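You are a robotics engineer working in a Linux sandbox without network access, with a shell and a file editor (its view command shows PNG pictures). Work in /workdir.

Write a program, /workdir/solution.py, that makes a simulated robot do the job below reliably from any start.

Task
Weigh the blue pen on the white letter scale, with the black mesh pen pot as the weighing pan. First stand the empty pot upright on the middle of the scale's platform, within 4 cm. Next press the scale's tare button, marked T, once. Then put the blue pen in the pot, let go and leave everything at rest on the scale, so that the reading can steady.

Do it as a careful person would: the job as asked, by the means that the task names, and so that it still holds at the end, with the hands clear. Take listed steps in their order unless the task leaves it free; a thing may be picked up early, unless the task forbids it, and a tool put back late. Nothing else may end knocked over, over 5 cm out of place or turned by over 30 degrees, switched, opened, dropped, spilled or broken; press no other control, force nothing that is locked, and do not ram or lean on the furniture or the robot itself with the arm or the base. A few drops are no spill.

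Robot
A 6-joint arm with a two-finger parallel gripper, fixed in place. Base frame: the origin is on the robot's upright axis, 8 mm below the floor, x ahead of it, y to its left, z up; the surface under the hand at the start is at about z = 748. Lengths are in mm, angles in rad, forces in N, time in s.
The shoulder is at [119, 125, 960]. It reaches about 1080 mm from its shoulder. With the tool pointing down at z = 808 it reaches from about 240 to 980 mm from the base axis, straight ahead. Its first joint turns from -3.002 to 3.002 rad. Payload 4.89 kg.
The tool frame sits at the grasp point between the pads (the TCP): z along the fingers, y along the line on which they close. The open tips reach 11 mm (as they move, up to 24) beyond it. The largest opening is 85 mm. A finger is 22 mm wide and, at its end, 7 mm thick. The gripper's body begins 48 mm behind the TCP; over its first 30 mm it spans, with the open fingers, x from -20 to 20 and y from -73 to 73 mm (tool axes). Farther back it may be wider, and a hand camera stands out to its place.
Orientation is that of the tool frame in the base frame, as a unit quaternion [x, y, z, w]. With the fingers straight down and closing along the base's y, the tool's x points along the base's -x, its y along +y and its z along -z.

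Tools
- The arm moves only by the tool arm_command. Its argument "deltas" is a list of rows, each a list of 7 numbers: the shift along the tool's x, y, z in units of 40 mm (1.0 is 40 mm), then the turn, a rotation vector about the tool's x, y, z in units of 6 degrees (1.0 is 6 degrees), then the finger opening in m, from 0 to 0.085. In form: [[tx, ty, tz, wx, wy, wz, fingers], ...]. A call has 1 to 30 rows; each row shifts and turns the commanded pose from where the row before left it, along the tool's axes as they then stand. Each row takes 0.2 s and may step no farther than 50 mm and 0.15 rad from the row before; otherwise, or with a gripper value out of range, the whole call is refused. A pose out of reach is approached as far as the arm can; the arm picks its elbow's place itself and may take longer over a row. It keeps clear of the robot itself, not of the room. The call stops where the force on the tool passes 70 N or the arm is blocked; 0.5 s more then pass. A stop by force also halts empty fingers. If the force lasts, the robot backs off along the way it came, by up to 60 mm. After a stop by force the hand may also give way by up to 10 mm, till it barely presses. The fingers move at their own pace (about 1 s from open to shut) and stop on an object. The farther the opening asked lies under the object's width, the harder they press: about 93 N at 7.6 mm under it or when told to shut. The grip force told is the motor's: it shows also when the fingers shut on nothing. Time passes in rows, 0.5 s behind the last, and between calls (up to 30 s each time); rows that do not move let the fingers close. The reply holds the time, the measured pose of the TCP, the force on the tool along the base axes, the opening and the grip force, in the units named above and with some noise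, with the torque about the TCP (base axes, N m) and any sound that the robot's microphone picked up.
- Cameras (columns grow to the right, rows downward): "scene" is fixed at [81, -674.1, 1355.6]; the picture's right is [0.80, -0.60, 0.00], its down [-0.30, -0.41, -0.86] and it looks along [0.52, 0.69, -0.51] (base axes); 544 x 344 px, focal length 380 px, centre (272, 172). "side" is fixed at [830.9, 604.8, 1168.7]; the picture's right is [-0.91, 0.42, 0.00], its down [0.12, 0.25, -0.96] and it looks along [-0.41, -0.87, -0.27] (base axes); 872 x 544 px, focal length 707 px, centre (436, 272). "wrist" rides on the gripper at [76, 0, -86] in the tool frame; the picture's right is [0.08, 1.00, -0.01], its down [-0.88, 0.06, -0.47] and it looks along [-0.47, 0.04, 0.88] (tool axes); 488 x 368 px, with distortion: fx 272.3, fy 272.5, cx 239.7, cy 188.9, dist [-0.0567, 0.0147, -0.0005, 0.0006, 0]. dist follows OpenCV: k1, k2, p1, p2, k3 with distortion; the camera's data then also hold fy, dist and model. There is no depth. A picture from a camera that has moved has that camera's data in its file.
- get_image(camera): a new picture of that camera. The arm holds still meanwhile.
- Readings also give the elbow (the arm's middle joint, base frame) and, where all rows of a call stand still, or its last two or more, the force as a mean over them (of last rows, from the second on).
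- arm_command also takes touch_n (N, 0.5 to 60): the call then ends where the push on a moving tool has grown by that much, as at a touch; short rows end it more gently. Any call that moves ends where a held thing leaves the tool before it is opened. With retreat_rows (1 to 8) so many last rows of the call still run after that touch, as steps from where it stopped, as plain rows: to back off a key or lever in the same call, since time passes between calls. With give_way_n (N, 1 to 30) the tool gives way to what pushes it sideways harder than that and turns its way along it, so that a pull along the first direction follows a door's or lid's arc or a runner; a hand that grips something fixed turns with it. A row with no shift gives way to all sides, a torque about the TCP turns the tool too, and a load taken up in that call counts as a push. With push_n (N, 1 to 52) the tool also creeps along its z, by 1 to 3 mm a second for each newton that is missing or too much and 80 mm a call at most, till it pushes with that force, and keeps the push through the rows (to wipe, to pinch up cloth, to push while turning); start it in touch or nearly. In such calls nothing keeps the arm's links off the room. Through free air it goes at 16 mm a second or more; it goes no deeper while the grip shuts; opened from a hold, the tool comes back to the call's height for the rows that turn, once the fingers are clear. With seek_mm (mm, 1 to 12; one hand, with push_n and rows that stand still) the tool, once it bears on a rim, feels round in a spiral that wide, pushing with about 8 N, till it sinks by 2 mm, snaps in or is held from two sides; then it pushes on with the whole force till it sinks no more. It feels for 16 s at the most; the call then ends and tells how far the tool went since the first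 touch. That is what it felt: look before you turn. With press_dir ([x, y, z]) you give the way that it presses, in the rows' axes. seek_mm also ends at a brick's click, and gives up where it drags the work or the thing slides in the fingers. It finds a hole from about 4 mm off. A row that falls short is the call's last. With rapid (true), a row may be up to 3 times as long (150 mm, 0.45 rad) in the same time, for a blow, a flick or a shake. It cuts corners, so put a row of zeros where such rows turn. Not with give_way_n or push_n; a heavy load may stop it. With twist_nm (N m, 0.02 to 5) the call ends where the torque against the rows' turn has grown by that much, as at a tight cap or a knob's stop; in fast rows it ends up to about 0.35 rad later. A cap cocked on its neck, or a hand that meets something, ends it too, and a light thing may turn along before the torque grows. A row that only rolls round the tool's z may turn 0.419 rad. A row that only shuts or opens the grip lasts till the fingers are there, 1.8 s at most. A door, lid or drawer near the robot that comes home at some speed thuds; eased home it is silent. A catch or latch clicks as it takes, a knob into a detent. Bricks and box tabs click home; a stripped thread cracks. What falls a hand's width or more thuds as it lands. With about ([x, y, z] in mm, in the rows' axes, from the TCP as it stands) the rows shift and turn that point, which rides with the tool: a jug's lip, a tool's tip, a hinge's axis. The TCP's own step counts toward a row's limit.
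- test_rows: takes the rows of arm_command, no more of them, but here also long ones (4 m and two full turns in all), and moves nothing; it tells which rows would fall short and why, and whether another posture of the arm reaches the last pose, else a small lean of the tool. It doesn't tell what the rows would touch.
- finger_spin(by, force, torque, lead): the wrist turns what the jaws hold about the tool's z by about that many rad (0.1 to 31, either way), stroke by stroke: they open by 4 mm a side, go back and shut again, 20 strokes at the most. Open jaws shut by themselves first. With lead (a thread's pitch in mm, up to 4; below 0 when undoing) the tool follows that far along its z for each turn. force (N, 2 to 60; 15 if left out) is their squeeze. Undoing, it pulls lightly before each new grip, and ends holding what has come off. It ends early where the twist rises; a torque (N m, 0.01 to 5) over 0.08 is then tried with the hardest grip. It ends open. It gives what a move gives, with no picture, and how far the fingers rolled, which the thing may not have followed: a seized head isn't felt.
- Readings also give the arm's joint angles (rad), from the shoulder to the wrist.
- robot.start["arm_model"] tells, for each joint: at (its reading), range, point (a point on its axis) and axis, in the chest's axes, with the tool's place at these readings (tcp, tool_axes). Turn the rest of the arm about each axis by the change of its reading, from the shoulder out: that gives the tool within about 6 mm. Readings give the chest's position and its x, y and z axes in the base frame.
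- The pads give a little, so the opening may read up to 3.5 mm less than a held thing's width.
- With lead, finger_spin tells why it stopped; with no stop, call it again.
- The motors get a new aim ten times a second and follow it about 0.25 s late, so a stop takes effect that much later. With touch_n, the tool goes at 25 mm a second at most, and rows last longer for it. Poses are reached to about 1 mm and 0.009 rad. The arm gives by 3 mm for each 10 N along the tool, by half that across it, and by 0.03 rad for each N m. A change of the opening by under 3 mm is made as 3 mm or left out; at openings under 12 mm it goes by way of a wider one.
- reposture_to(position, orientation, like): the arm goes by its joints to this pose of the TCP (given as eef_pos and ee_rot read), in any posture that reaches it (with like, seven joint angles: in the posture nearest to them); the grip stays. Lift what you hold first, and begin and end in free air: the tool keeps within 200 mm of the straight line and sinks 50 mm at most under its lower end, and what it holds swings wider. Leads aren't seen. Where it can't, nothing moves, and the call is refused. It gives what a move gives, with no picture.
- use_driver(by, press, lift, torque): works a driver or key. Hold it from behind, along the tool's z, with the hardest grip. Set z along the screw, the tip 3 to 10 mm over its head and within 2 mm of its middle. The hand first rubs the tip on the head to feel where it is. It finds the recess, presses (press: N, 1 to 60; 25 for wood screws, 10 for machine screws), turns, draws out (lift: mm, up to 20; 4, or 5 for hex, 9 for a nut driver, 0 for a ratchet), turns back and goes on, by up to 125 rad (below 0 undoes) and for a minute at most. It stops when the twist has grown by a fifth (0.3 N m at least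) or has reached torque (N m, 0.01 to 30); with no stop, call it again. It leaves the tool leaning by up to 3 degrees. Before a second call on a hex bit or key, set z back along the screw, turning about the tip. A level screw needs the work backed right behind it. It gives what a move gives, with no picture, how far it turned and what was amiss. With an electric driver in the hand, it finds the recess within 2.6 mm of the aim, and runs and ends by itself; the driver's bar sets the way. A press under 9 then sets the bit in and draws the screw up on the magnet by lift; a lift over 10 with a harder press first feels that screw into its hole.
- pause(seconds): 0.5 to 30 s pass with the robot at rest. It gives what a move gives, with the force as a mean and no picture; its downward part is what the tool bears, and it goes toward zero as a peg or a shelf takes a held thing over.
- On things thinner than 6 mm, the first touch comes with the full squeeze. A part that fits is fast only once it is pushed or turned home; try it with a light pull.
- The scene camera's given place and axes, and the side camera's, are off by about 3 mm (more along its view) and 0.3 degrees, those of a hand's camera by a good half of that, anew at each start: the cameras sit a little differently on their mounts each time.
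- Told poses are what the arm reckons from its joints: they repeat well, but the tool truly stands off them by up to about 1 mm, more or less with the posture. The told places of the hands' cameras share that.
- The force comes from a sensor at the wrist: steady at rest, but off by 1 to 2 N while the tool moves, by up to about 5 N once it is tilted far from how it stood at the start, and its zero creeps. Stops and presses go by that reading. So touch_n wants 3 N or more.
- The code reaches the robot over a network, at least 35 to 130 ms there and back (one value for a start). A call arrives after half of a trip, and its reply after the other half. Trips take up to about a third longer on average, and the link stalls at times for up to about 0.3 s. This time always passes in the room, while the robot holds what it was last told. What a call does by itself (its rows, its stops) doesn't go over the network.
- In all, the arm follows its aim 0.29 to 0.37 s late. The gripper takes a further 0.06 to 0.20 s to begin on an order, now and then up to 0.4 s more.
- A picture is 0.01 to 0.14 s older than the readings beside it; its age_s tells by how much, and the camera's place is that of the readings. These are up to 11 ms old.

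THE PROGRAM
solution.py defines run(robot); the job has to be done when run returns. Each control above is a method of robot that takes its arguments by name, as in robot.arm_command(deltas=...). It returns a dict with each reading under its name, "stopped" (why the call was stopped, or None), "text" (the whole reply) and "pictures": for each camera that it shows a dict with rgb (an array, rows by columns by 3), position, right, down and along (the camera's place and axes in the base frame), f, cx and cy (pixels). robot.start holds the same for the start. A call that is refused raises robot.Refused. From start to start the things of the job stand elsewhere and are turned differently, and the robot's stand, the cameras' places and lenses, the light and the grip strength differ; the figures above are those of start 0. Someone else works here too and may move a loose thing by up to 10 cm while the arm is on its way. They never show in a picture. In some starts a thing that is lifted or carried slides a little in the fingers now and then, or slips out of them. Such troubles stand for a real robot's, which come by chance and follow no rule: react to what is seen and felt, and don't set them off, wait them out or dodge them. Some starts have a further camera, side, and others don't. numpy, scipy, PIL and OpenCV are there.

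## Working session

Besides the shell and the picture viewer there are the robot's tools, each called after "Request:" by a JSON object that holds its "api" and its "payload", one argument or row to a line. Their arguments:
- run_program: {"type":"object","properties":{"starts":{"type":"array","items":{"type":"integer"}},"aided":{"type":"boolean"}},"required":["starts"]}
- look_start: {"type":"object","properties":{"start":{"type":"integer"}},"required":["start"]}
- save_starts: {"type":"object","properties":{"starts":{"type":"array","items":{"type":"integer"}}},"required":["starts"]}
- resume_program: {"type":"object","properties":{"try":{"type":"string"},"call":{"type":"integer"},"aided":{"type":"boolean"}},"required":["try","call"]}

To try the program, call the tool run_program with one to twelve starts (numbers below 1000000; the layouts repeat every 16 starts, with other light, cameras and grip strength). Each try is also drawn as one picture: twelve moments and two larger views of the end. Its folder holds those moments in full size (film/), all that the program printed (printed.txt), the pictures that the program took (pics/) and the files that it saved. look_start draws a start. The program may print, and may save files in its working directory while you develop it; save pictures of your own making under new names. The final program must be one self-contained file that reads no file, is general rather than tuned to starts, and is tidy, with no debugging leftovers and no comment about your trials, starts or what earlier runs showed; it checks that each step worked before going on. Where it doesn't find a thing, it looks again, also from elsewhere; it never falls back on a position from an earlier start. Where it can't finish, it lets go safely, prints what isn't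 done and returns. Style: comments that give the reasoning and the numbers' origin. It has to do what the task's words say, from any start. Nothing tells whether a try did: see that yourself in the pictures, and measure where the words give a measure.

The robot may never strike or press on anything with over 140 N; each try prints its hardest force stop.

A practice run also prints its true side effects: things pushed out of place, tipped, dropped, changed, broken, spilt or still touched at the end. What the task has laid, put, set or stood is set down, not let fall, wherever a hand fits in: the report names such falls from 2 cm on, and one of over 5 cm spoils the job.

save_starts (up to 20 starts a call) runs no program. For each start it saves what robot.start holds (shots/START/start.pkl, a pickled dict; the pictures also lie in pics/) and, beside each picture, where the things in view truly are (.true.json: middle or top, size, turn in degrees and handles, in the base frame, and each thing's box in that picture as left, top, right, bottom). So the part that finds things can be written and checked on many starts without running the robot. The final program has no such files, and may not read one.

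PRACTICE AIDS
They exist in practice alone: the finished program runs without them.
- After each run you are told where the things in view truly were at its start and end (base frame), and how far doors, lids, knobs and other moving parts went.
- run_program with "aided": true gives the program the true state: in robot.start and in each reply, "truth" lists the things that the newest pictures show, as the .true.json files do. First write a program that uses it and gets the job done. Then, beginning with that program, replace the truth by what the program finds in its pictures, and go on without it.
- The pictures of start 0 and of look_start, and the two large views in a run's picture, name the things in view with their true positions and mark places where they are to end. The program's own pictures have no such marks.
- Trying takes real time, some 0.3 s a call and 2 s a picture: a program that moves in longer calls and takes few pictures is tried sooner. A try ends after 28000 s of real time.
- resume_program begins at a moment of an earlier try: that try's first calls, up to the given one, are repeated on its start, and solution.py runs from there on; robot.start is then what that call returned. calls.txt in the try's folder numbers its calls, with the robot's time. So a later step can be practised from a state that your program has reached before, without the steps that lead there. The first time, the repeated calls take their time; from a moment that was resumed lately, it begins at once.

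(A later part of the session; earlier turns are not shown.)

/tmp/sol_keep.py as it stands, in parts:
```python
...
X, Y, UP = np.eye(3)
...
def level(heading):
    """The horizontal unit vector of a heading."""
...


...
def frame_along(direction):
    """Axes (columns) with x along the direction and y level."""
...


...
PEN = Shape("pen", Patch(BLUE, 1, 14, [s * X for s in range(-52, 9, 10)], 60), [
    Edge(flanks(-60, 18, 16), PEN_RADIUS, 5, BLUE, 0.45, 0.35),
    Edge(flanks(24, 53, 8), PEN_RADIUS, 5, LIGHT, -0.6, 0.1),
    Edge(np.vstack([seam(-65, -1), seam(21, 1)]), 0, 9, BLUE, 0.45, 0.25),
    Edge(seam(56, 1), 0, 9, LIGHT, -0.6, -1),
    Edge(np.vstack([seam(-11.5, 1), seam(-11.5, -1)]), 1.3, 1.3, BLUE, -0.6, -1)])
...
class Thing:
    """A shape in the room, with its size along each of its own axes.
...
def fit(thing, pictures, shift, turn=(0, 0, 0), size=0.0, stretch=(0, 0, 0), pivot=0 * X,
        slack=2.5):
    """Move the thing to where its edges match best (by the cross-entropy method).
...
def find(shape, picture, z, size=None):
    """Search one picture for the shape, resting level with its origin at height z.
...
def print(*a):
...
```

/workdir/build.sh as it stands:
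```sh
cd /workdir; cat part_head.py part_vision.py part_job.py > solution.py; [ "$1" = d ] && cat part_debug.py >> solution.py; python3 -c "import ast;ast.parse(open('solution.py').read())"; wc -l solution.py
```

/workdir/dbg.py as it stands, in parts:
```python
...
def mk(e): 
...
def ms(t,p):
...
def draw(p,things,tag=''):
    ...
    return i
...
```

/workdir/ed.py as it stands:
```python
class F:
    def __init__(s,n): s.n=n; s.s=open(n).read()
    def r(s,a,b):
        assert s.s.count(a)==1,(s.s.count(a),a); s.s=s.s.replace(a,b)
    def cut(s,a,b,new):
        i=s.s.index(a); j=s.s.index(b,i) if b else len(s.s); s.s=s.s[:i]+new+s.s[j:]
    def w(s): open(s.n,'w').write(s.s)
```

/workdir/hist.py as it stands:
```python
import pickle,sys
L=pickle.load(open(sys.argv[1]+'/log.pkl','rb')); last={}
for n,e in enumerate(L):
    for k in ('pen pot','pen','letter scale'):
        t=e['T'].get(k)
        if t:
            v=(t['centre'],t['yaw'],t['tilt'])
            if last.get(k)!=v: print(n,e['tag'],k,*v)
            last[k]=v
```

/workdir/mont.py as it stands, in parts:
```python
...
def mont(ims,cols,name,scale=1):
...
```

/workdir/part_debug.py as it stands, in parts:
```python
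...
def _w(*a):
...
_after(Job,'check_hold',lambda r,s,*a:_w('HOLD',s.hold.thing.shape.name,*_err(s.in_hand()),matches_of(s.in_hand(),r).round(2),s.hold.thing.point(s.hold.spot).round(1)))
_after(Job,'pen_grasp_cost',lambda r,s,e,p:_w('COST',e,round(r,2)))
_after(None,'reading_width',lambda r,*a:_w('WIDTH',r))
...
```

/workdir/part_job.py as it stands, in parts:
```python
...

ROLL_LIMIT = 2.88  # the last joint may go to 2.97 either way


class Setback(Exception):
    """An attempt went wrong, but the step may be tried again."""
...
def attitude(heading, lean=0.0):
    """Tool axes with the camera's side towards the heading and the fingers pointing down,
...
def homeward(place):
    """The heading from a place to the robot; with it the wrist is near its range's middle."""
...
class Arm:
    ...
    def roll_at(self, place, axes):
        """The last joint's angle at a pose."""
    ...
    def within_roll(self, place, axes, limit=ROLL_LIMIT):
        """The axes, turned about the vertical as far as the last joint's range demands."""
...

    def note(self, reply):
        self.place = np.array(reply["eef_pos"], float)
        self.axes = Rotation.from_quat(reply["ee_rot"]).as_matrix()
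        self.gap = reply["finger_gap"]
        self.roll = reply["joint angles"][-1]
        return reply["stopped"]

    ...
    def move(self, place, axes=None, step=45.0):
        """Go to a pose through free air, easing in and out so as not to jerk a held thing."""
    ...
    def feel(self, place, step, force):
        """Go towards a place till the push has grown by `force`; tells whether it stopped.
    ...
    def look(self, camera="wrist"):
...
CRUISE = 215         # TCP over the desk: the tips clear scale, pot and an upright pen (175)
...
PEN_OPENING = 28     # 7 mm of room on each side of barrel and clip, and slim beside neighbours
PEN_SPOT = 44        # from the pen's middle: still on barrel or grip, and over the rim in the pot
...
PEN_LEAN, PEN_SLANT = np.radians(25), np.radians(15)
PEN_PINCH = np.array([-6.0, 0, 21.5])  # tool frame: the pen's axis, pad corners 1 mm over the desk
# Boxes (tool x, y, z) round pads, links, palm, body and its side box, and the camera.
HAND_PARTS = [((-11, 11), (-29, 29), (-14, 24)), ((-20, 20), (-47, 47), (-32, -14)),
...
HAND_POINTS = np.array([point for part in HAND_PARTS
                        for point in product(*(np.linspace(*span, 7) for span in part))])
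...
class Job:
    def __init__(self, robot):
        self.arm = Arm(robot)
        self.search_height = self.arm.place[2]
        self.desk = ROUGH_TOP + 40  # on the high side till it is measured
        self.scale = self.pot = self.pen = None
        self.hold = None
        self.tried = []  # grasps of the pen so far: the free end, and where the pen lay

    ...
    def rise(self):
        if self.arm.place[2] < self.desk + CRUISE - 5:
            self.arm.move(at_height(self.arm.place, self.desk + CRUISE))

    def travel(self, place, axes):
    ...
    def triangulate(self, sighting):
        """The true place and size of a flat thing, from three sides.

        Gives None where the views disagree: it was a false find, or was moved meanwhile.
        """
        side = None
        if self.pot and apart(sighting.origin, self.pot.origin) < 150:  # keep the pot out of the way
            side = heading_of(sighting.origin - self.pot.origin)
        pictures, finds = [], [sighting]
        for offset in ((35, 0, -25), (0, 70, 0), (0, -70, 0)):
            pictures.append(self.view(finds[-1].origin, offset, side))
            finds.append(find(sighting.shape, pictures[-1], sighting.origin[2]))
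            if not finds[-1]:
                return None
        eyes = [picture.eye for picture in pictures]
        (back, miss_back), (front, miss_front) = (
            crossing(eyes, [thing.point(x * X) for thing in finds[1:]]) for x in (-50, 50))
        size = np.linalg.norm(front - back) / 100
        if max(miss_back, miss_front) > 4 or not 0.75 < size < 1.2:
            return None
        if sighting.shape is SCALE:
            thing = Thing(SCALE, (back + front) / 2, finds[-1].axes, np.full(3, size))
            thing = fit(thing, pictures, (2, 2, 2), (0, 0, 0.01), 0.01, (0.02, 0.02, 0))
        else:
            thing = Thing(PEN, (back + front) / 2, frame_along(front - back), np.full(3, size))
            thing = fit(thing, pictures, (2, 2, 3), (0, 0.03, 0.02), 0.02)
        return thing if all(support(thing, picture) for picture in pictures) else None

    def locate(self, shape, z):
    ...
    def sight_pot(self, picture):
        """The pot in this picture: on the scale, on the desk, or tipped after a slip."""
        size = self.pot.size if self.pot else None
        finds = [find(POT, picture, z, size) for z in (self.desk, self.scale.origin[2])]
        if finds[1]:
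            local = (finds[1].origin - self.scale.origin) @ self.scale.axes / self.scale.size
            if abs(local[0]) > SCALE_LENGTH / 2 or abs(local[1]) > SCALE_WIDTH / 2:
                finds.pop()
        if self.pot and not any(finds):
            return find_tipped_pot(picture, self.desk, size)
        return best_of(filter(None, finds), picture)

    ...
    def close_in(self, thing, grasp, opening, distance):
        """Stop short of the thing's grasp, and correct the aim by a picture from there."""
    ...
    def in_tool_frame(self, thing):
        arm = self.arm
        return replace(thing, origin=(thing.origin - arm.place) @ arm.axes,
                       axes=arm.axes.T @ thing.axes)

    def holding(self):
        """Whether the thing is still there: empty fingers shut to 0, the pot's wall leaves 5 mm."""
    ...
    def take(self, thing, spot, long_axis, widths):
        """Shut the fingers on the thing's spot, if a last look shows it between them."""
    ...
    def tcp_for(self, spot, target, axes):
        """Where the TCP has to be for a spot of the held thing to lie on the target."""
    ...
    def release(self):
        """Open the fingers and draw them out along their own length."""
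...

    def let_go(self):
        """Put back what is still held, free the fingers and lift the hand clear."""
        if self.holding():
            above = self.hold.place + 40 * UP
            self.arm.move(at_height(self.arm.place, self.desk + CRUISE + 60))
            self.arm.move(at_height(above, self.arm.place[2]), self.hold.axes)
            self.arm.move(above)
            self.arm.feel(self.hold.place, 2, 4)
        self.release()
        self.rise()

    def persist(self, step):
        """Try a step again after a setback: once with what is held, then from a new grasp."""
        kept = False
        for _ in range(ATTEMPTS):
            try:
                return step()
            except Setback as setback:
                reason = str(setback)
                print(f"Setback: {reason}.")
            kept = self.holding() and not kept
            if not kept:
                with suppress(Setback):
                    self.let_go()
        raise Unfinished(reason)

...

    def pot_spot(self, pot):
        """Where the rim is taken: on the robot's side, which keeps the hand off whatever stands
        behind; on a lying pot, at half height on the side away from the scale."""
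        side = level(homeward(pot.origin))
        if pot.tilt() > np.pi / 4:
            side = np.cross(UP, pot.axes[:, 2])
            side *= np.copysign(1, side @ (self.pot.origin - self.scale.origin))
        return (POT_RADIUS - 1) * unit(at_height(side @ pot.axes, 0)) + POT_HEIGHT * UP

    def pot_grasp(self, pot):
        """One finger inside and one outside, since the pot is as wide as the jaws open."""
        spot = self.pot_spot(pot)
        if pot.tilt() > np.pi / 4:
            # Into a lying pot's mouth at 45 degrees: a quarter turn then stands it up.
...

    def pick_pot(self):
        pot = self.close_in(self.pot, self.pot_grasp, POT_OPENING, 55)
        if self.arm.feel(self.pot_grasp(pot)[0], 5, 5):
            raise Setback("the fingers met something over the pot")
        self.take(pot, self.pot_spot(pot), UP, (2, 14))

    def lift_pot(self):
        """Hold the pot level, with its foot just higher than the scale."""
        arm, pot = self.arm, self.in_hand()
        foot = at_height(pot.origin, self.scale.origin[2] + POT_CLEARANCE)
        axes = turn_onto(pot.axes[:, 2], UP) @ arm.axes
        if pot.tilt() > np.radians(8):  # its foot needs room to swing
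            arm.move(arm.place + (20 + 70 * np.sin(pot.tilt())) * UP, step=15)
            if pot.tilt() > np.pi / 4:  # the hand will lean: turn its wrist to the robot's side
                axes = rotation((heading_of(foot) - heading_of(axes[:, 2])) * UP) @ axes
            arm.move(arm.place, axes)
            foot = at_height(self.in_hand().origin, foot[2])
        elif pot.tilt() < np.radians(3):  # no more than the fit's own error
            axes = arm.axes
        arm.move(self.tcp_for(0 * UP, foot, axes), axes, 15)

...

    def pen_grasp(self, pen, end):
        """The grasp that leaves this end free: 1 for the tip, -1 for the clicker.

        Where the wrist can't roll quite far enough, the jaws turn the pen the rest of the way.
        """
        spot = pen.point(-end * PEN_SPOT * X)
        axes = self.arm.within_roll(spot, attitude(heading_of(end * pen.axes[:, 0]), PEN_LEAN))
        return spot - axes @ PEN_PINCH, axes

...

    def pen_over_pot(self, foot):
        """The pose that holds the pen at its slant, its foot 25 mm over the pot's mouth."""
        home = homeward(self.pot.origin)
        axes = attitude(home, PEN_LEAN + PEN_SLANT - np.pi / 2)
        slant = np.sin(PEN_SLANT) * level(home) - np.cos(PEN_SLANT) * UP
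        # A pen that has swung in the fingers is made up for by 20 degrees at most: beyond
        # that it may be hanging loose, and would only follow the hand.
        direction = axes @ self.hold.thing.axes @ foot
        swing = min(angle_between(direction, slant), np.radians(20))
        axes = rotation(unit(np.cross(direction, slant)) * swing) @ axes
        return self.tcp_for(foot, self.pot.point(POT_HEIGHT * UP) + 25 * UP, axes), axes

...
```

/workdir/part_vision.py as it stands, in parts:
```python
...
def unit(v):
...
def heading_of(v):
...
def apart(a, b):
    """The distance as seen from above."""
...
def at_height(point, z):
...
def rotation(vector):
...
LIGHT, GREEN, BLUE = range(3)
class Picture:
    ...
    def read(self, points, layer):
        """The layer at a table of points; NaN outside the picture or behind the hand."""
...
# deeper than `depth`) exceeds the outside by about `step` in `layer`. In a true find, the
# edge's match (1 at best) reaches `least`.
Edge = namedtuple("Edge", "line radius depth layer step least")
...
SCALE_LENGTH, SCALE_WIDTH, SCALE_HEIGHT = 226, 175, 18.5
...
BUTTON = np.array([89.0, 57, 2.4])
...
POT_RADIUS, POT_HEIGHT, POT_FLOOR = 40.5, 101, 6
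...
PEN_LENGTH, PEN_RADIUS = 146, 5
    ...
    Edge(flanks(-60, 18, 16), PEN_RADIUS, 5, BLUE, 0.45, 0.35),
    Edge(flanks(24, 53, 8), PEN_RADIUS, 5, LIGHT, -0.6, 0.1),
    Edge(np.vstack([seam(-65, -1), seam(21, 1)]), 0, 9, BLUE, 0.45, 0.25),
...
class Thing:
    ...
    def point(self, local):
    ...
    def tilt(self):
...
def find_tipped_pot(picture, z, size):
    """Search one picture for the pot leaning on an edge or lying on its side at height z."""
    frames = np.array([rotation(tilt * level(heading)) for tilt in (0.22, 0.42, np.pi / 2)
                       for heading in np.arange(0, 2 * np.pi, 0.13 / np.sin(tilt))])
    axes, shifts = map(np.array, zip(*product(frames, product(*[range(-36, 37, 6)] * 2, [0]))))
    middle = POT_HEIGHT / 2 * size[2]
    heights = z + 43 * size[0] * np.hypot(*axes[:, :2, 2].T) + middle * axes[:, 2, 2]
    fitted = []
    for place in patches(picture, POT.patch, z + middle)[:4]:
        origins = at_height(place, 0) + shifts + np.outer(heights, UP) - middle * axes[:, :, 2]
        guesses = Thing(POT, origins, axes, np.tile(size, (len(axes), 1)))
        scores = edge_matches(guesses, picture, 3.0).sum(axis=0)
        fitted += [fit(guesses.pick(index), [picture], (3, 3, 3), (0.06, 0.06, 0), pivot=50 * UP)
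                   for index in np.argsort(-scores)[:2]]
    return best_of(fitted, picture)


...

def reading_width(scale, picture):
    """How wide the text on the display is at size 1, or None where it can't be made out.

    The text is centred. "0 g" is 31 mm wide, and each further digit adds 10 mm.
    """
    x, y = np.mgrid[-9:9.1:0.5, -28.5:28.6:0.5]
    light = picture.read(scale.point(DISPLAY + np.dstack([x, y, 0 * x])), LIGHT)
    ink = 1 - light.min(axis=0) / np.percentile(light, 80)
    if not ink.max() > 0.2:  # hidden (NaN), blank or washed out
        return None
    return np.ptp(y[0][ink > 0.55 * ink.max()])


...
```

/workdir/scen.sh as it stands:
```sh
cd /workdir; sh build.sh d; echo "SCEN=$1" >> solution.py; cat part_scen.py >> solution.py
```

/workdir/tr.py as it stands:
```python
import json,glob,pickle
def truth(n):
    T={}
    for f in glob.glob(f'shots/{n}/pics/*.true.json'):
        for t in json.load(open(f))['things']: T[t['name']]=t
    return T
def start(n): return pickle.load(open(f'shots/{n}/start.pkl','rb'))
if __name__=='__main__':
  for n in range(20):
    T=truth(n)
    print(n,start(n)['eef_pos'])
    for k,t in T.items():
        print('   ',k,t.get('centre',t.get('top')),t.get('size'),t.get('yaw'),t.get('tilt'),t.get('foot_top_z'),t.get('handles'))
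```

```bash
cd /workdir && for n in 12 13 3; do echo "== $n"; sed -n '/practice drop/,$p' runs/012_start$n/trace.txt | grep -v ' pic ' | head -32 | cut -c1-130; done; python3 - <<'E'
import pickle,cv2
from mont import mont
ims=[]
for n,pat in ((12,'triangulate'),(13,'triangulate'),(3,'look_around'),(10,'close_in'),(11,'close_in'),(7,'take')):
    L=[e for e in pickle.load(open(f'runs/012_start{n}/log.pkl','rb')) if e['tag']==pat and e['cam']=='wrist']
    i=L[-1 if n!=3 else -7]['pic']['rgb'].copy(); cv2.putText(i,str(n),(5,22),0,.7,(255,255,0),2); ims.append(i)
mont(ims,3,'/tmp/a.png',1)
E
```

```text
== 12
[158.4] PRINT Setback: practice drop ('up', 0, 44).
[160.1] # 118 view 1  [694.6, -196.3, 950.3] [0.7, 1.3, -0.2] 84.9 j7 -0.267 
[162.8] # 119 travel 10  [659.8, -117.4, 916.3] [0.4, 0.0, -0.3] 84.9 j7 -0.202 
[165.4] # 122 travel 3  [643.2, -194.5, 916.5] [0.2, 0.6, -0.1] 84.9 j7 -0.321 
[166.5] POT [-0.8  0.5  2.6] tilt 0.0 0 [-0.4 -2.6]
[166.5] INPOT False
[177.1] # 127 travel 26  [866.8, -284.6, 940.3] [0.3, -0.2, -0.2] 84.9 j7 -2.635 
[180.9] # 130 travel 4  [773.9, -286.0, 915.3] [0.4, -0.3, -0.4] 84.9 j7 -2.698 
[185.0] # 133 travel 6  [896.8, -209.6, 916.4] [0.0, -0.3, -0.1] 84.9 j7 -2.543 
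[186.1] TRI pen [ 2.9 -1.5  2.6] pitch 11.7 25 -3.5
[188.4] COST 1 6.51
[188.4] COST -1 inf
[190.2] # 138 close_in 1  [896.7, -209.7, 916.4] [0.3, -0.1, -0.1] 27.9 j7 -2.543 
[193.7] # 139 travel 14  [874.9, -222.8, 916.8] [0.1, 0.2, 0.3] 27.9 j7 -1.361 
[196.2] # 140 travel 14  [859.2, -229.8, 915.2] [0.3, -1.1, 0.1] 27.9 j7 -0.597 
[197.4] # 141 travel 6  [854.2, -231.6, 848.7] [0.2, -1.2, -0.1] 27.9 j7 -0.389 
[197.4] PRINT Setback: the arm fell short of its aim.
[198.5] # 142 release 5  [854.3, -231.3, 853.6] [0.1, -1.8, 0.1] 27.9 j7 -0.391 
[199.6] # 143 rise 3  [852.3, -230.9, 868.6] [0.6, -0.9, -0.3] 27.9 j7 -0.391 
[199.6] PRINT Setback: the arm fell short of its aim.
[200.7] # 144 release 5  [851.8, -230.9, 872.3] [-0.1, -0.9, -0.7] 27.9 j7 -0.391 
[201.6] # 145 rise 2  [851.0, -231.3, 884.6] [-0.2, -0.9, 0.3] 27.9 j7 -0.396 
[201.6] PRINT Setback: the arm fell short of its aim.
[202.8] # 146 release 5  [851.8, -230.9, 888.3] [0.0, -1.3, -0.5] 27.9 j7 -0.393 
[203.7] # 147 rise 1  [850.2, -230.3, 897.9] [0.2, -0.9, -0.6] 27.9 j7 -0.393 
[203.7] PRINT Setback: the arm fell short of its aim.
[204.8] # 148 release 5  [849.7, -230.2, 902.0] [0.0, -1.4, -0.6] 27.9 j7 -0.393 
[205.8] # 149 rise 1  [848.4, -229.7, 915.3] [-0.3, -1.1, -0.4] 27.9 j7 -0.396 
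[207.7] # 150 view 1  [848.4, -229.7, 915.2] [-0.3, -1.2, -0.4] 85.2 j7 -0.396 
[210.0] # 151 travel 8  [662.3, -116.2, 917.7] [0.2, -0.3, -0.3] 85.2 j7 -0.192 
[212.6] # 154 travel 3  [642.7, -195.1, 916.3] [0.1, 0.4, 0.1] 85.2 j7 -0.326 
[213.7] POT [-0.9  0.7  2.7] tilt 0.0 0 [-0.4 -2.6]
== 13
[166.7] PRINT Setback: practice drop ('up', 10, 80).
[168.5] # 113 view 1  [660.7, -305.9, 910.5] [0.7, -0.7, 1.5] 85.3 j7 -0.321 
[171.3] # 114 travel 10  [627.9, -191.1, 885.8] [-0.3, -0.5, -0.3] 85.3 j7 -0.223 
[174.0] # 117 travel 3  [602.4, -266.5, 885.7] [0.1, 0.2, 0.2] 85.3 j7 -0.346 
[175.2] POT [-1.5 -0.6  0.3] tilt 0.0 0 [-1.1 -0.7]
[175.2] INPOT False
[186.0] # 122 travel 26  [824.3, -366.2, 911.1] [0.0, 0.2, 0.0] 85.3 j7 -2.621 
[189.8] # 125 travel 3  [749.1, -366.9, 885.3] [0.0, -0.1, -0.8] 85.3 j7 -2.69 
[194.0] # 128 travel 5  [874.6, -306.2, 884.8] [-0.7, 0.1, 0.1] 85.3 j7 -2.538 
[195.1] TRI pen None
[204.1] # 132 travel 29  [861.8, -294.4, 898.2] [-0.1, 0.1, 0.0] 85.3 j7 0.073 
[210.7] # 133 travel 29  [849.2, -282.9, 910.5] [0.4, 0.1, -0.2] 85.3 j7 2.67 
[214.5] # 136 travel 3  [816.5, -353.6, 885.8] [0.3, -0.2, 0.2] 85.3 j7 2.576 
[218.7] # 139 travel 5  [820.7, -214.3, 885.7] [0.2, -0.8, -0.3] 85.3 j7 2.73 
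[219.8] TRI pen [ 2.  -0.6 -2.7] pitch 2.2 90 -0.5
[222.4] COST 1 inf
[222.4] COST -1 9.78
[224.3] # 144 close_in 1  [820.7, -214.3, 885.8] [-0.2, -0.8, -0.2] 28.3 j7 2.73 
[228.6] # 145 travel 17  [826.1, -262.8, 886.3] [-0.5, 0.1, 0.2] 28.3 j7 1.147 
[231.8] # 146 travel 17  [828.6, -297.4, 885.0] [-0.7, 0.6, -0.7] 28.3 j7 0.051 
[233.4] # 147 travel 6  [826.6, -303.4, 806.7] [-0.1, 0.3, 0.0] 28.3 j7 -0.145 
[233.4] PRINT Setback: the arm fell short of its aim.
[234.6] # 148 release 5  [827.1, -302.7, 811.1] [-0.7, 0.1, -1.2] 28.3 j7 -0.145 
[235.9] # 149 rise 3  [825.3, -302.4, 829.6] [-1.0, -0.1, -0.9] 28.3 j7 -0.143 
[235.9] PRINT Setback: the arm fell short of its aim.
[237.1] # 150 release 5  [826.0, -302.2, 833.5] [-0.5, 0.1, -1.0] 28.3 j7 -0.143 
[238.2] # 151 rise 2  [824.4, -302.1, 849.9] [-0.2, 0.6, -1.1] 28.3 j7 -0.148 
[238.2] PRINT Setback: the arm fell short of its aim.
[239.4] # 152 release 5  [824.1, -302.0, 853.9] [-0.7, 0.4, -0.5] 28.3 j7 -0.147 
[240.6] # 153 rise 2  [823.5, -301.1, 869.3] [-0.3, 0.5, -0.9] 28.3 j7 -0.147 
[240.6] PRINT Setback: the arm fell short of its aim.
[241.8] # 154 release 5  [823.1, -301.2, 873.6] [-0.3, -0.2, -0.9] 28.3 j7 -0.147 
== 3
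[162.8] PRINT Setback: practice drop ('at', 'ink pad', 0, 40, 35).
[164.7] # 120 release 5  [694.5, -547.2, 830.4] [0.8, -1.3, -2.2] 27.6 j7 0.548 
[165.6] # 121 rise 3  [693.7, -546.2, 839.3] [1.3, -2.6, -1.2] 27.6 j7 0.548 
[166.8] # 122 rise 3  [692.8, -545.3, 855.6] [0.4, -1.3, -1.8] 27.6 j7 0.546 
[166.8] PRINT Setback: the arm fell short of its aim.
[167.9] # 123 release 5  [692.2, -546.3, 858.9] [0.7, -1.7, -1.8] 27.6 j7 0.545 
[168.8] # 124 rise 2  [691.4, -545.3, 872.3] [1.0, -2.1, -1.8] 27.6 j7 0.557 
[168.8] PRINT Setback: the arm fell short of its aim.
[170.0] # 125 release 5  [690.3, -546.0, 875.5] [0.7, -1.9, -1.9] 27.6 j7 0.557 
[171.1] # 126 rise 2  [689.5, -545.0, 890.1] [0.0, -1.8, -1.4] 27.6 j7 0.555 
[171.1] PRINT Setback: the arm fell short of its aim.
[172.3] # 127 release 5  [688.5, -545.9, 893.6] [1.0, -2.2, -1.2] 27.6 j7 0.553 
[173.3] # 128 rise 1  [687.1, -544.8, 904.6] [0.5, -1.9, -1.4] 27.6 j7 0.55 
[175.4] # 129 view 1  [687.2, -544.9, 904.7] [0.4, -1.8, -1.5] 85.1 j7 0.552 
[179.2] # 130 travel 15  [703.4, -189.7, 907.0] [0.7, -0.5, -0.6] 85.1 j7 -0.183 
[181.8] # 133 travel 3  [678.1, -265.9, 905.5] [0.7, 0.0, -0.6] 85.1 j7 -0.295 
[182.9] POT [ 1.9 -1.   0.2] tilt 0.0 0 [-1.6 -1.2]
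[182.9] INPOT False
[191.2] # 139 travel 7  [616.5, -448.1, 921.9] [0.5, 0.0, -0.1] 85.1 j7 -0.26 
[195.3] # 142 travel 5  [703.8, -373.7, 905.2] [1.0, -0.7, 0.5] 85.1 j7 -0.148 
[196.4] TRI pen None
[200.5] # 146 travel 5  [618.4, -450.7, 919.4] [0.5, 0.1, 0.7] 85.1 j7 -0.272 
[201.6] TRI pen None
[205.8] # 149 travel 12  [536.4, -164.6, 1036.7] [0.6, -0.7, -1.1] 85.1 j7 -0.297 
[212.5] # 153 travel 12  [615.6, -449.0, 921.7] [0.4, 0.1, 0.5] 85.1 j7 -0.262 
[213.6] TRI pen None
[216.9] # 157 travel 1  [617.6, -450.1, 919.4] [0.6, 0.4, 0.0] 85.1 j7 -0.264 
[218.1] TRI pen None
[224.5] # 160 travel 23  [534.0, 165.1, 1037.6] [0.9, 0.4, -0.6] 85.1 j7 -0.241 
[233.2] # 164 travel 22  [616.6, -448.2, 923.4] [1.3, 0.5, 0.5] 85.1 j7 -0.267 
[234.3] TRI pen None
[237.6] # 168 travel 1  [618.2, -450.6, 920.1] [0.2, 0.6, 1.1] 85.1 j7 -0.258 
```

View /tmp/a.png

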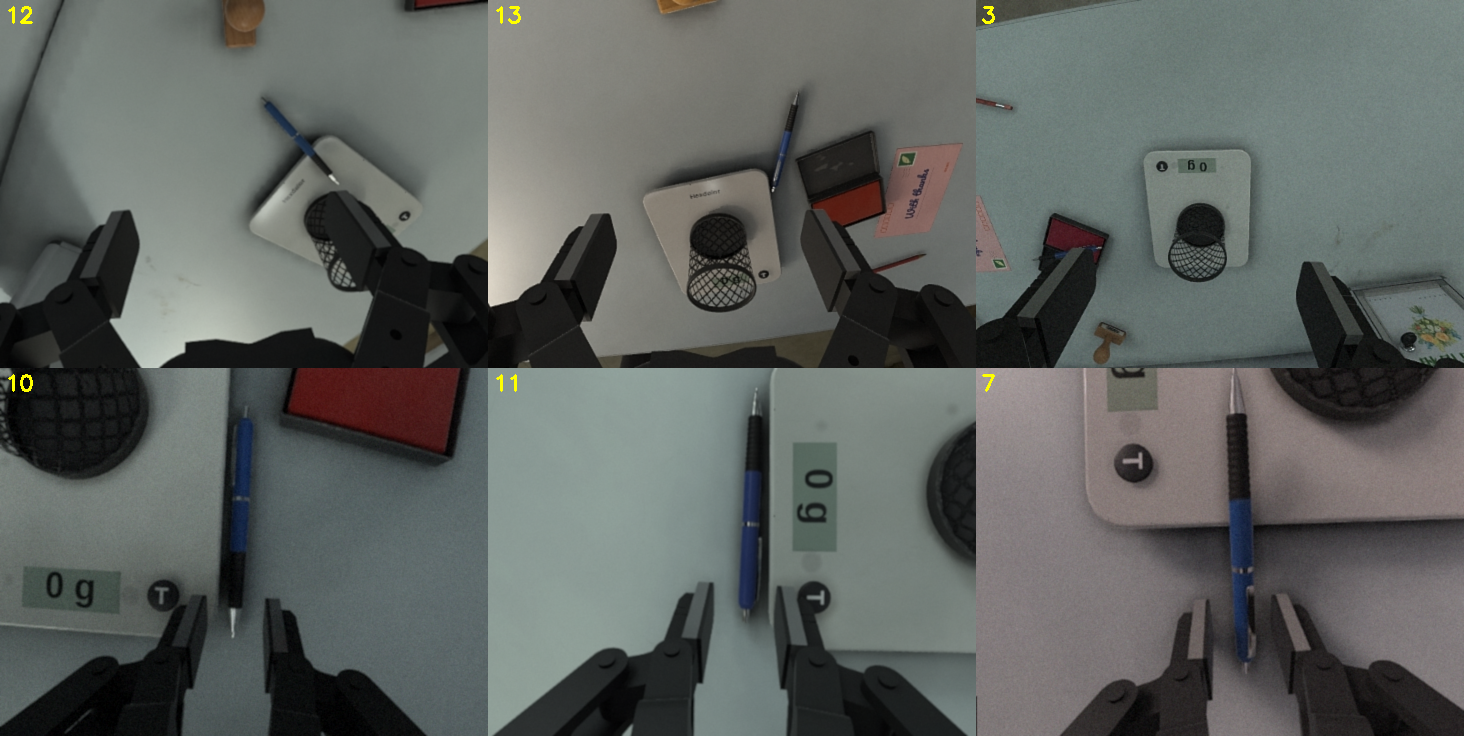

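```bash
cd /workdir && cat > /tmp/t.py <<'E'
import sys; sys.path.insert(0,'/workdir')
from dbg import *
import dbg
np.set_printoptions(suppress=True,linewidth=200)
PEN.edges[1]=PEN.edges[1]._replace(least=-1)
ims=[]
for s in (3,13):
  L=pickle.load(open(f'runs/012_start{s}/log.pkl','rb')); c=0
  for n,e in enumerate(L):
    if n>32 and e['tag']=='triangulate':
        p=mk(e); T=e['T']['pen']; o=np.array(T['centre'])
        tr=max((fit(Thing(PEN,o,frame_along(level(np.radians(T['yaw']+k))),np.full(3,T['size'][0]/150)),[p],(2,2,0),(0,0,.02)) for k in (0,180)),key=lambda t:ms(t,p).sum())
        f=find(PEN,p,o[2]-(13 if s==3 else 0))
        print(s,n,ms(tr,p),f and (f.origin-o).round(),f and ms(f,p)); ims.append(draw(p,[f],str(n)))
        c+=1
        if c>2: break
mont(ims,3,'/tmp/a.png',1)
E
python3 /tmp/t.py; for n in 1 9 4; do python3 hist.py runs/012_start$n | head -12 | cut -c1-80; done; grep -E 'POT|HOLD pot|HOVER pot' runs/012_start15/trace.txt | head; grep -B5 'left the tool' runs/012_start4/trace.txt | grep '#' | cut -c1-140
```

```text
3 38 [0.74 0.02 0.58 0.67 0.36] [  8.  -4. -13.] [0.74 0.02 0.58 0.67 0.38]
3 39 [ 0.7  -0.03  0.62  0.66  0.42] [  6.  -7. -13.] [ 0.69 -0.01  0.65  0.71  0.43]
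3 41 [0.72 0.01 0.56 0.69 0.4 ] [  9.  -4. -13.] [0.73 0.04 0.56 0.68 0.41]
13 33 [0.7  0.61 0.62 0.79 0.32] [ 2. -4.  0.] [0.7  0.61 0.63 0.79 0.31]
13 34 [0.55 0.46 0.54 0.57 0.33] [ 2. -3.  0.] [0.55 0.47 0.57 0.57 0.3 ]
13 36 [0.47 0.47 0.45 0.58 0.26] [ 3. -0.  0.] [0.48 0.46 0.45 0.59 0.25]
0 look_around pen pot [514.0, 254.0, 750.0] -1.0 0
0 look_around pen [496.0, -194.0, 708.0] -87.0 0
0 look_around letter scale [609.0, -8.0, 712.0] -64.0 0
8 close_in pen pot [510.0, 350.0, 750.0] -1.0 0
13 check_hold pen pot [508.0, 352.0, 778.0] 4.0 0
15 check_hold pen pot [541.0, 247.0, 780.0] 4.0 0
17 check_hold pen pot [575.0, 143.0, 779.0] 4.0 0
19 check_hold pen pot [609.0, 38.0, 778.0] 4.0 0
20 check_hold pen pot [623.0, 2.0, 778.0] 4.0 0
21 measure_pot pen pot [623.0, 2.0, 768.0] 4.0 0
36 measure_pot pen [498.0, -203.0, 708.0] -85.0 18
45 check_hold pen [525.0, -166.0, 818.0] -176.0 78
0 look_around pen pot [630.0, -16.0, 744.0] 136.0 0
0 look_around pen [551.0, -488.0, 702.0] -89.0 0
0 look_around letter scale [657.0, -209.0, 705.0] -91.0 0
9 check_hold pen pot [627.0, -18.0, 772.0] 134.0 0
12 check_hold pen pot [654.0, -124.0, 773.0] 134.0 0
14 check_hold pen pot [674.0, -210.0, 767.0] 133.0 0
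15 check_hold pen pot [674.0, -208.0, 774.0] 133.0 0
16 measure_pot pen pot [674.0, -208.0, 761.0] 133.0 0
31 measure_pot pen [562.0, -483.0, 703.0] -87.0 90
41 check_hold pen [570.0, -527.0, 810.0] -24.0 88
42 check_hold pen [688.0, -213.0, 897.0] -23.0 88
43 measure_pot pen [679.0, -204.0, 775.0] -8.0 98
0 look_around pen pot [549.0, 82.0, 733.0] 97.0 0
0 look_around pen [519.0, -279.0, 690.0] 42.0 0
0 look_around letter scale [607.0, -98.0, 694.0] -85.0 0
9 measure_pot pen pot [558.0, 36.0, 733.0] 118.0 0
13 check_hold pen pot [557.0, 38.0, 761.0] 120.0 0
15 check_hold pen pot [605.0, -62.0, 761.0] 120.0 1
18 check_hold pen pot [622.0, -94.0, 762.0] 120.0 1
19 measure_pot pen pot [623.0, -94.0, 750.0] 120.0 0
34 check_hold pen [497.0, -310.0, 798.0] 172.0 75
35 check_hold pen [639.0, -95.0, 887.0] 171.0 77
36 measure_pot pen pot [624.0, -95.0, 750.0] 120.0 0
36 measure_pot pen [629.0, -93.0, 762.0] 175.0 66
[23.8] POT [ 0.7 -0.8 -0.5] tilt 0.0 0 [-1.  -1.3]
[36.1] HOVER pot [-0.3 -1.  -0.5] tilt 0.0 0 [-1.  -1.3]
[64.4] POT [ 0.5 -1.3 -0.7] tilt 19.1 20 [-1.  -1.3]
[78.4] HOVER pot [-0.5 -1.1 -0.7] tilt 19.1 20 [-1.  -1.3]
[91.6] HOLD pot [-1.  -1.4 -0.8] tilt 0.3 1 [-1.  -1.3] [0.51 0.33 0.39] [-0.8 -1.  -6.9]
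[95.4] HOLD pot [-0.2 -2.3 -2.3] tilt 0.7 1 [-1.  -1.3] [0.52 0.39 0.42] [-1.9  0.4 -5.7]
[98.0] HOLD pot [ 0.1 -1.7 -1.9] tilt 0.6 1 [-1.  -1.3] [0.52 0.36 0.45] [-2.1  0.1 -5.6]
[115.9] POT [ 0.6 -1.1 -0.4] tilt 0.0 0 [-1.  -1.3]
[201.6] POT [ 0.7 -0.8 -0. ] tilt 0.0 0 [-1.  -1.3]
[201.6] INPOT False
[38.3] # 26 pick_pot 11 5 [513.7, 77.5, 771.9] [-0.3, -0.5, 0.6] 40.4 j7 1.295 
[41.2] # 29 take 1  [513.7, 77.5, 771.9] [-0.7, -0.7, 0.4] 5.6 j7 1.295 
[43.7] # 31 lift_pot 3  [513.7, 77.4, 799.6] [-0.5, -0.5, -1.2] 5.6 j7 1.295 
[45.0] # 32 _set_pot 3  [513.9, 77.6, 860.5] [-0.6, -0.2, -1.2] 5.6 j7 1.295 
[47.6] # 33 _set_pot 10  [503.9, 142.2, 785.9] [-3.3, 0.2, -1.0] 0.0 j7 1.963 stopped in row 10: the held thing left the tool; t
```

View /tmp/a.png

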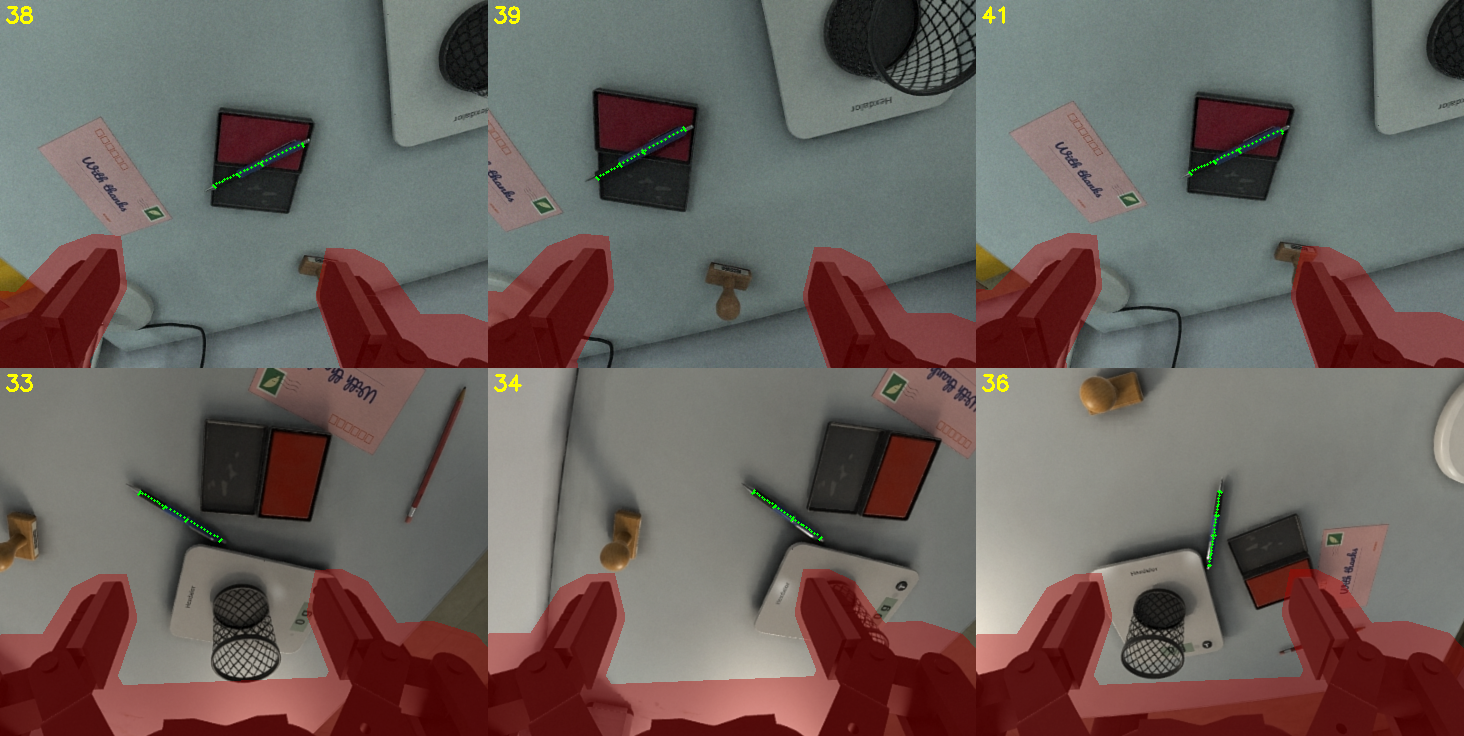

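```bash
cd /workdir && python3 - <<'E'
from ed import F
f=F('part_vision.py')
if 'def beside_scale' not in f.s:
    f.r("PEN_RADIUS, 5, LIGHT, -0.6, 0.1),","PEN_RADIUS, 5, LIGHT, -0.6, -1),")
    f.r("# edge's match (1 at best) reaches `least`.","# edge's match (1 at best) reaches `least`; with -1 it helps the fit but may be missing.")
    f.r('"""Search one picture for the pot leaning on an edge or lying on its side at height z."""','"""Search one picture for the pot propped on the scale\'s edge, its lowest point at height z."""')
    f.r("(0.22, 0.42, np.pi / 2)","(0.22, 0.42)")
    f.r("def reading_width(",'''def beside_scale(scale, points):
    """How far points lie outside the scale's outline, whose corners have a radius of 20."""
    local = np.abs((points - scale.origin) @ scale.axes)[..., :2]
    core = np.array([SCALE_LENGTH, SCALE_WIDTH]) / 2 * scale.size[:2] - 20
    return np.linalg.norm(np.maximum(local - core, 0), axis=-1) - 20


def reading_width(''')
    f.w()
f=F('part_job.py')
if 'PenGrasp' not in f.s:
    f.r("ROLL_LIMIT = 2.88  # the last joint may go to 2.97 either way\n","ROLL_LIMIT = 2.88  # the last joint may go to 2.97 either way\nWRIST_REACH = 890  # from the base axis; with the hand lifted, the arm is stretched at about 915\n")
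    f.r("    def note(self, reply):",'''    def outreach(self, place, axes):
        """How far the wrist stands from the base axis at a pose."""
        return np.hypot(*(place - self.hand_length * axes[:, 2])[:2])

    def note(self, reply):''')
    f.r("""        if self.arm.place[2] < self.desk + CRUISE - 5:
            self.arm.move(at_height(self.arm.place, self.desk + CRUISE))
""","""        arm = self.arm
        if arm.place[2] < self.desk + CRUISE - 5:
            inward = max(arm.outreach(arm.place, arm.axes) - WRIST_REACH, 0)
            arm.move(at_height(arm.place + inward * level(homeward(arm.place)), self.desk + CRUISE))
""")
    f.r("""        if self.pot and apart(sighting.origin, self.pot.origin) < 150:  # keep the pot out of the way
            side = heading_of(sighting.origin - self.pot.origin)
""","""        if self.pot and apart(sighting.origin, self.pot.origin) < 150:
            # Go round till the pot is out of the way, but not behind, where the wall is.
            home = homeward(sighting.origin)
            away = (sighting.origin - self.pot.origin) @ rotation(home * UP)
            side = home + np.clip(heading_of(away), -1.9, 1.9)
""")
    f.cut("        if finds[1]:\n","        if self.pot and not any(finds)","""        if finds[1] and beside_scale(self.scale, finds[1].origin) > 0:
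            finds.pop()
""")
    f.cut("    def pot_spot(self, pot):","    def pick_pot",'''    def pot_spot(self, pot):
        """Where the rim is taken: on the robot's side, away from whatever stands behind."""
        side = level(homeward(pot.origin)) @ pot.axes
        return (POT_RADIUS - 1) * unit(at_height(side, 0)) + POT_HEIGHT * UP

    def pot_grasp(self, pot):
        """One finger inside and one outside, since the pot is as wide as the jaws open."""
        spot = self.pot_spot(pot)
        y, z = pot.axes @ unit(at_height(-spot, 0)), -pot.axes[:, 2]
        # With the TCP 7 mm under the rim, 31 of the pads' 37 mm lie on the wall.
        return pot.point(spot) + 7 * z, np.column_stack([np.cross(y, z), y, z])

''')
    f.cut("            if pot.tilt() > np.pi / 4:  # the hand will lean","            arm.move(arm.place, axes)","")
    f.cut("PEN_PINCH = np.array","# Boxes (tool x","""# A grasp: its spot along the pen, the end that the camera faces (1: the tip), the hand's lean,
# and where the pen's axis then lies in the tool frame, with the pads 1 mm over the desk.
# The upright grasps only serve to fetch a pen from where the hand can't lean.
PenGrasp = namedtuple("PenGrasp", "spot end lean pinch")
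PEN_GRASPS = [*(PenGrasp(-end * PEN_SPOT, end, PEN_LEAN, (-6, 0, 21.5)) for end in (1, -1)),
              *(PenGrasp(spot, end, 0, (0, 0, 19.5)) for spot in range(-50, 51, 25) for end in (1, -1))]
""")
    f.r("  # grasps of the pen so far: the free end, and where the pen lay","  # the grasps of the pen so far, each with where the pen lay")
    f.cut("    def pen_grasp(self, pen, end):","    def pen_over_pot",'''    def pen_grasp(self, pen, grasp):
        """The hand's pose; where the wrist can't roll quite so far, the jaws turn the pen."""
        spot = pen.point(grasp.spot * X)
        axes = attitude(heading_of(grasp.end * pen.axes[:, 0]), grasp.lean)
        axes = self.arm.within_roll(spot, axes)
        return spot - axes @ grasp.pinch, axes

    def pen_grasp_cost(self, grasp, picture):
        """How awkward a grasp is, weighed in rad of wrist roll; infinite where it is ruled out."""
        place, axes = self.pen_grasp(self.pen, grasp)
        hand, outreach = place + HAND_POINTS @ axes.T, self.arm.outreach(place, axes)
        to_pot, to_button = (np.maximum(apart(hand, top) - radius, hand[:, 2] - top[2]).min()
                             for top, radius in ((self.pot.point(POT_HEIGHT * UP), POT_RADIUS),
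                                                 (self.scale.point(BUTTON), 10)))
        if min(to_pot, to_button) < 5 or outreach > WRIST_REACH:
            return np.inf
        on_scale = (beside_scale(self.scale, hand) < 2) & (hand[:, 2] < self.scale.origin[2] - 5)
        # Where the fingers land the ground should look plain: no pencil, no edge of anything.
        x, y = np.meshgrid(np.arange(-12, 13, 2), np.r_[-25:-11:2, 13:27:2])
        ground = picture.read(self.pen.point(np.dstack([x + grasp.spot, y, 0 * x])), LIGHT)
        ground = ground[np.isfinite(ground)]
        cluttered = ground.size > 0 and ground.min() < 0.7 * ground.max()
        failures = sum(other == grasp and apart(origin, self.pen.origin) < 10
                       for other, origin in self.tried)
        # Tall things stand along the back of a desk, so the wrist should not lean far out.
        return (abs(self.arm.roll_at(place, axes)) + max(outreach - 780, 0) / 30 + 4 * failures
                + 3 * cluttered + 3 * (to_pot < 25) + 20 * on_scale.any() + 10 * (not grasp.lean))

    def pick_pen(self):
        arm = self.arm
        self.pen = self.locate(PEN, self.desk + PEN_RADIUS)
        picture = arm.look()
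        cost, grasp = min((self.pen_grasp_cost(grasp, picture), grasp) for grasp in PEN_GRASPS)
        if np.isinf(cost):
            raise Setback("there is no room for the hand at the pen")
        self.tried.append((grasp, self.pen.origin))
        pen = self.close_in(self.pen, lambda seen: self.pen_grasp(seen, grasp), PEN_OPENING, 35)
        place = self.pen_grasp(pen, grasp)[0]
        # The desk's height is felt, since every millimetre of pad beside the pen counts.
        touched = arm.feel(place + 12 * UP, 4, 4) or arm.feel(place - 9 * UP, 1, 3)
        if arm.place[2] > place[2] + 5:
            raise Setback("the fingers met something beside the pen")
        if touched:
            arm.move(arm.place + 0.8 * UP)
        self.take(pen, grasp.spot * X, X, (6, 16))
        self.tried.clear()
        if not grasp.lean:
            # Lay it across the front of the scale, with room for a finger in between.
            axes = attitude(heading_of(self.scale.axes[:, 1]))
            target = at_height(self.scale.point((SCALE_LENGTH / 2 + 55) * X), self.desk)
            self.lay_down(self.tcp_for(0 * X, target, axes), axes)
            raise Setback("the pen first had to be fetched from a cramped spot")

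''')
    f.cut("    def let_go(self):","    def persist",'''    def lay_down(self, place, axes):
        """Carry the held thing high over the others, lower it towards a pose, and release it."""
        arm = self.arm
        arm.move(at_height(arm.place, self.desk + CRUISE + 60))
        arm.move(at_height(place, arm.place[2]), axes)
        arm.move(place + 40 * UP)
        arm.feel(place, 2, 4)
        self.release()

    def let_go(self):
        """Put back what is still held, free the fingers and lift the hand clear."""
        if self.holding():
            self.lay_down(self.hold.place, self.hold.axes)
        else:
            self.release()
        self.rise()

''')
    f.r("  # the grasps of the pen so far, each with where the pen lay","  # the grasps that have missed the pen, each with where it lay")
    f.w()
f=F('part_debug.py')
f.s=f.s.replace("lambda r,s,e,p:_w('COST',e,round(r,2))","lambda r,s,e,p:e.lean and _w('COST',e.end,round(r,2))"); f.w()
E
python3 t_find.py wrist,scene,side 0 20 | grep -E 'pen|WRONG'
sh scen.sh "{12:('up',0,44),13:('up',10,80),3:('at','ink pad',0,40,35),6:('flat',-85,0,90,35),7:('at','pencil',0,50,30),10:('flat',60,96,0,35),11:('at','pencil',14,0,22),8:('up',44,0),2:('up',0,-50),19:('up',0,0)}"
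```

```text
wrist pen found 12 err 3.2 6.2 min [0.59 0.5  0.53 0.49 0.13] med [0.66 0.64 0.59 0.62 0.28] miss [] time 20
scene pen found 20 err 4.9 9.7 min [0.41 0.55 0.3  0.64 0.02] med [0.64 0.78 0.52 0.8  0.22] miss [] time 21
side pen found 18 err 4.5 10.8 min [ 0.42  0.64  0.3   0.41 -0.1 ] med [0.61 0.76 0.51 0.72 0.12] miss [14, 16] time 22
1155 solution.py
```

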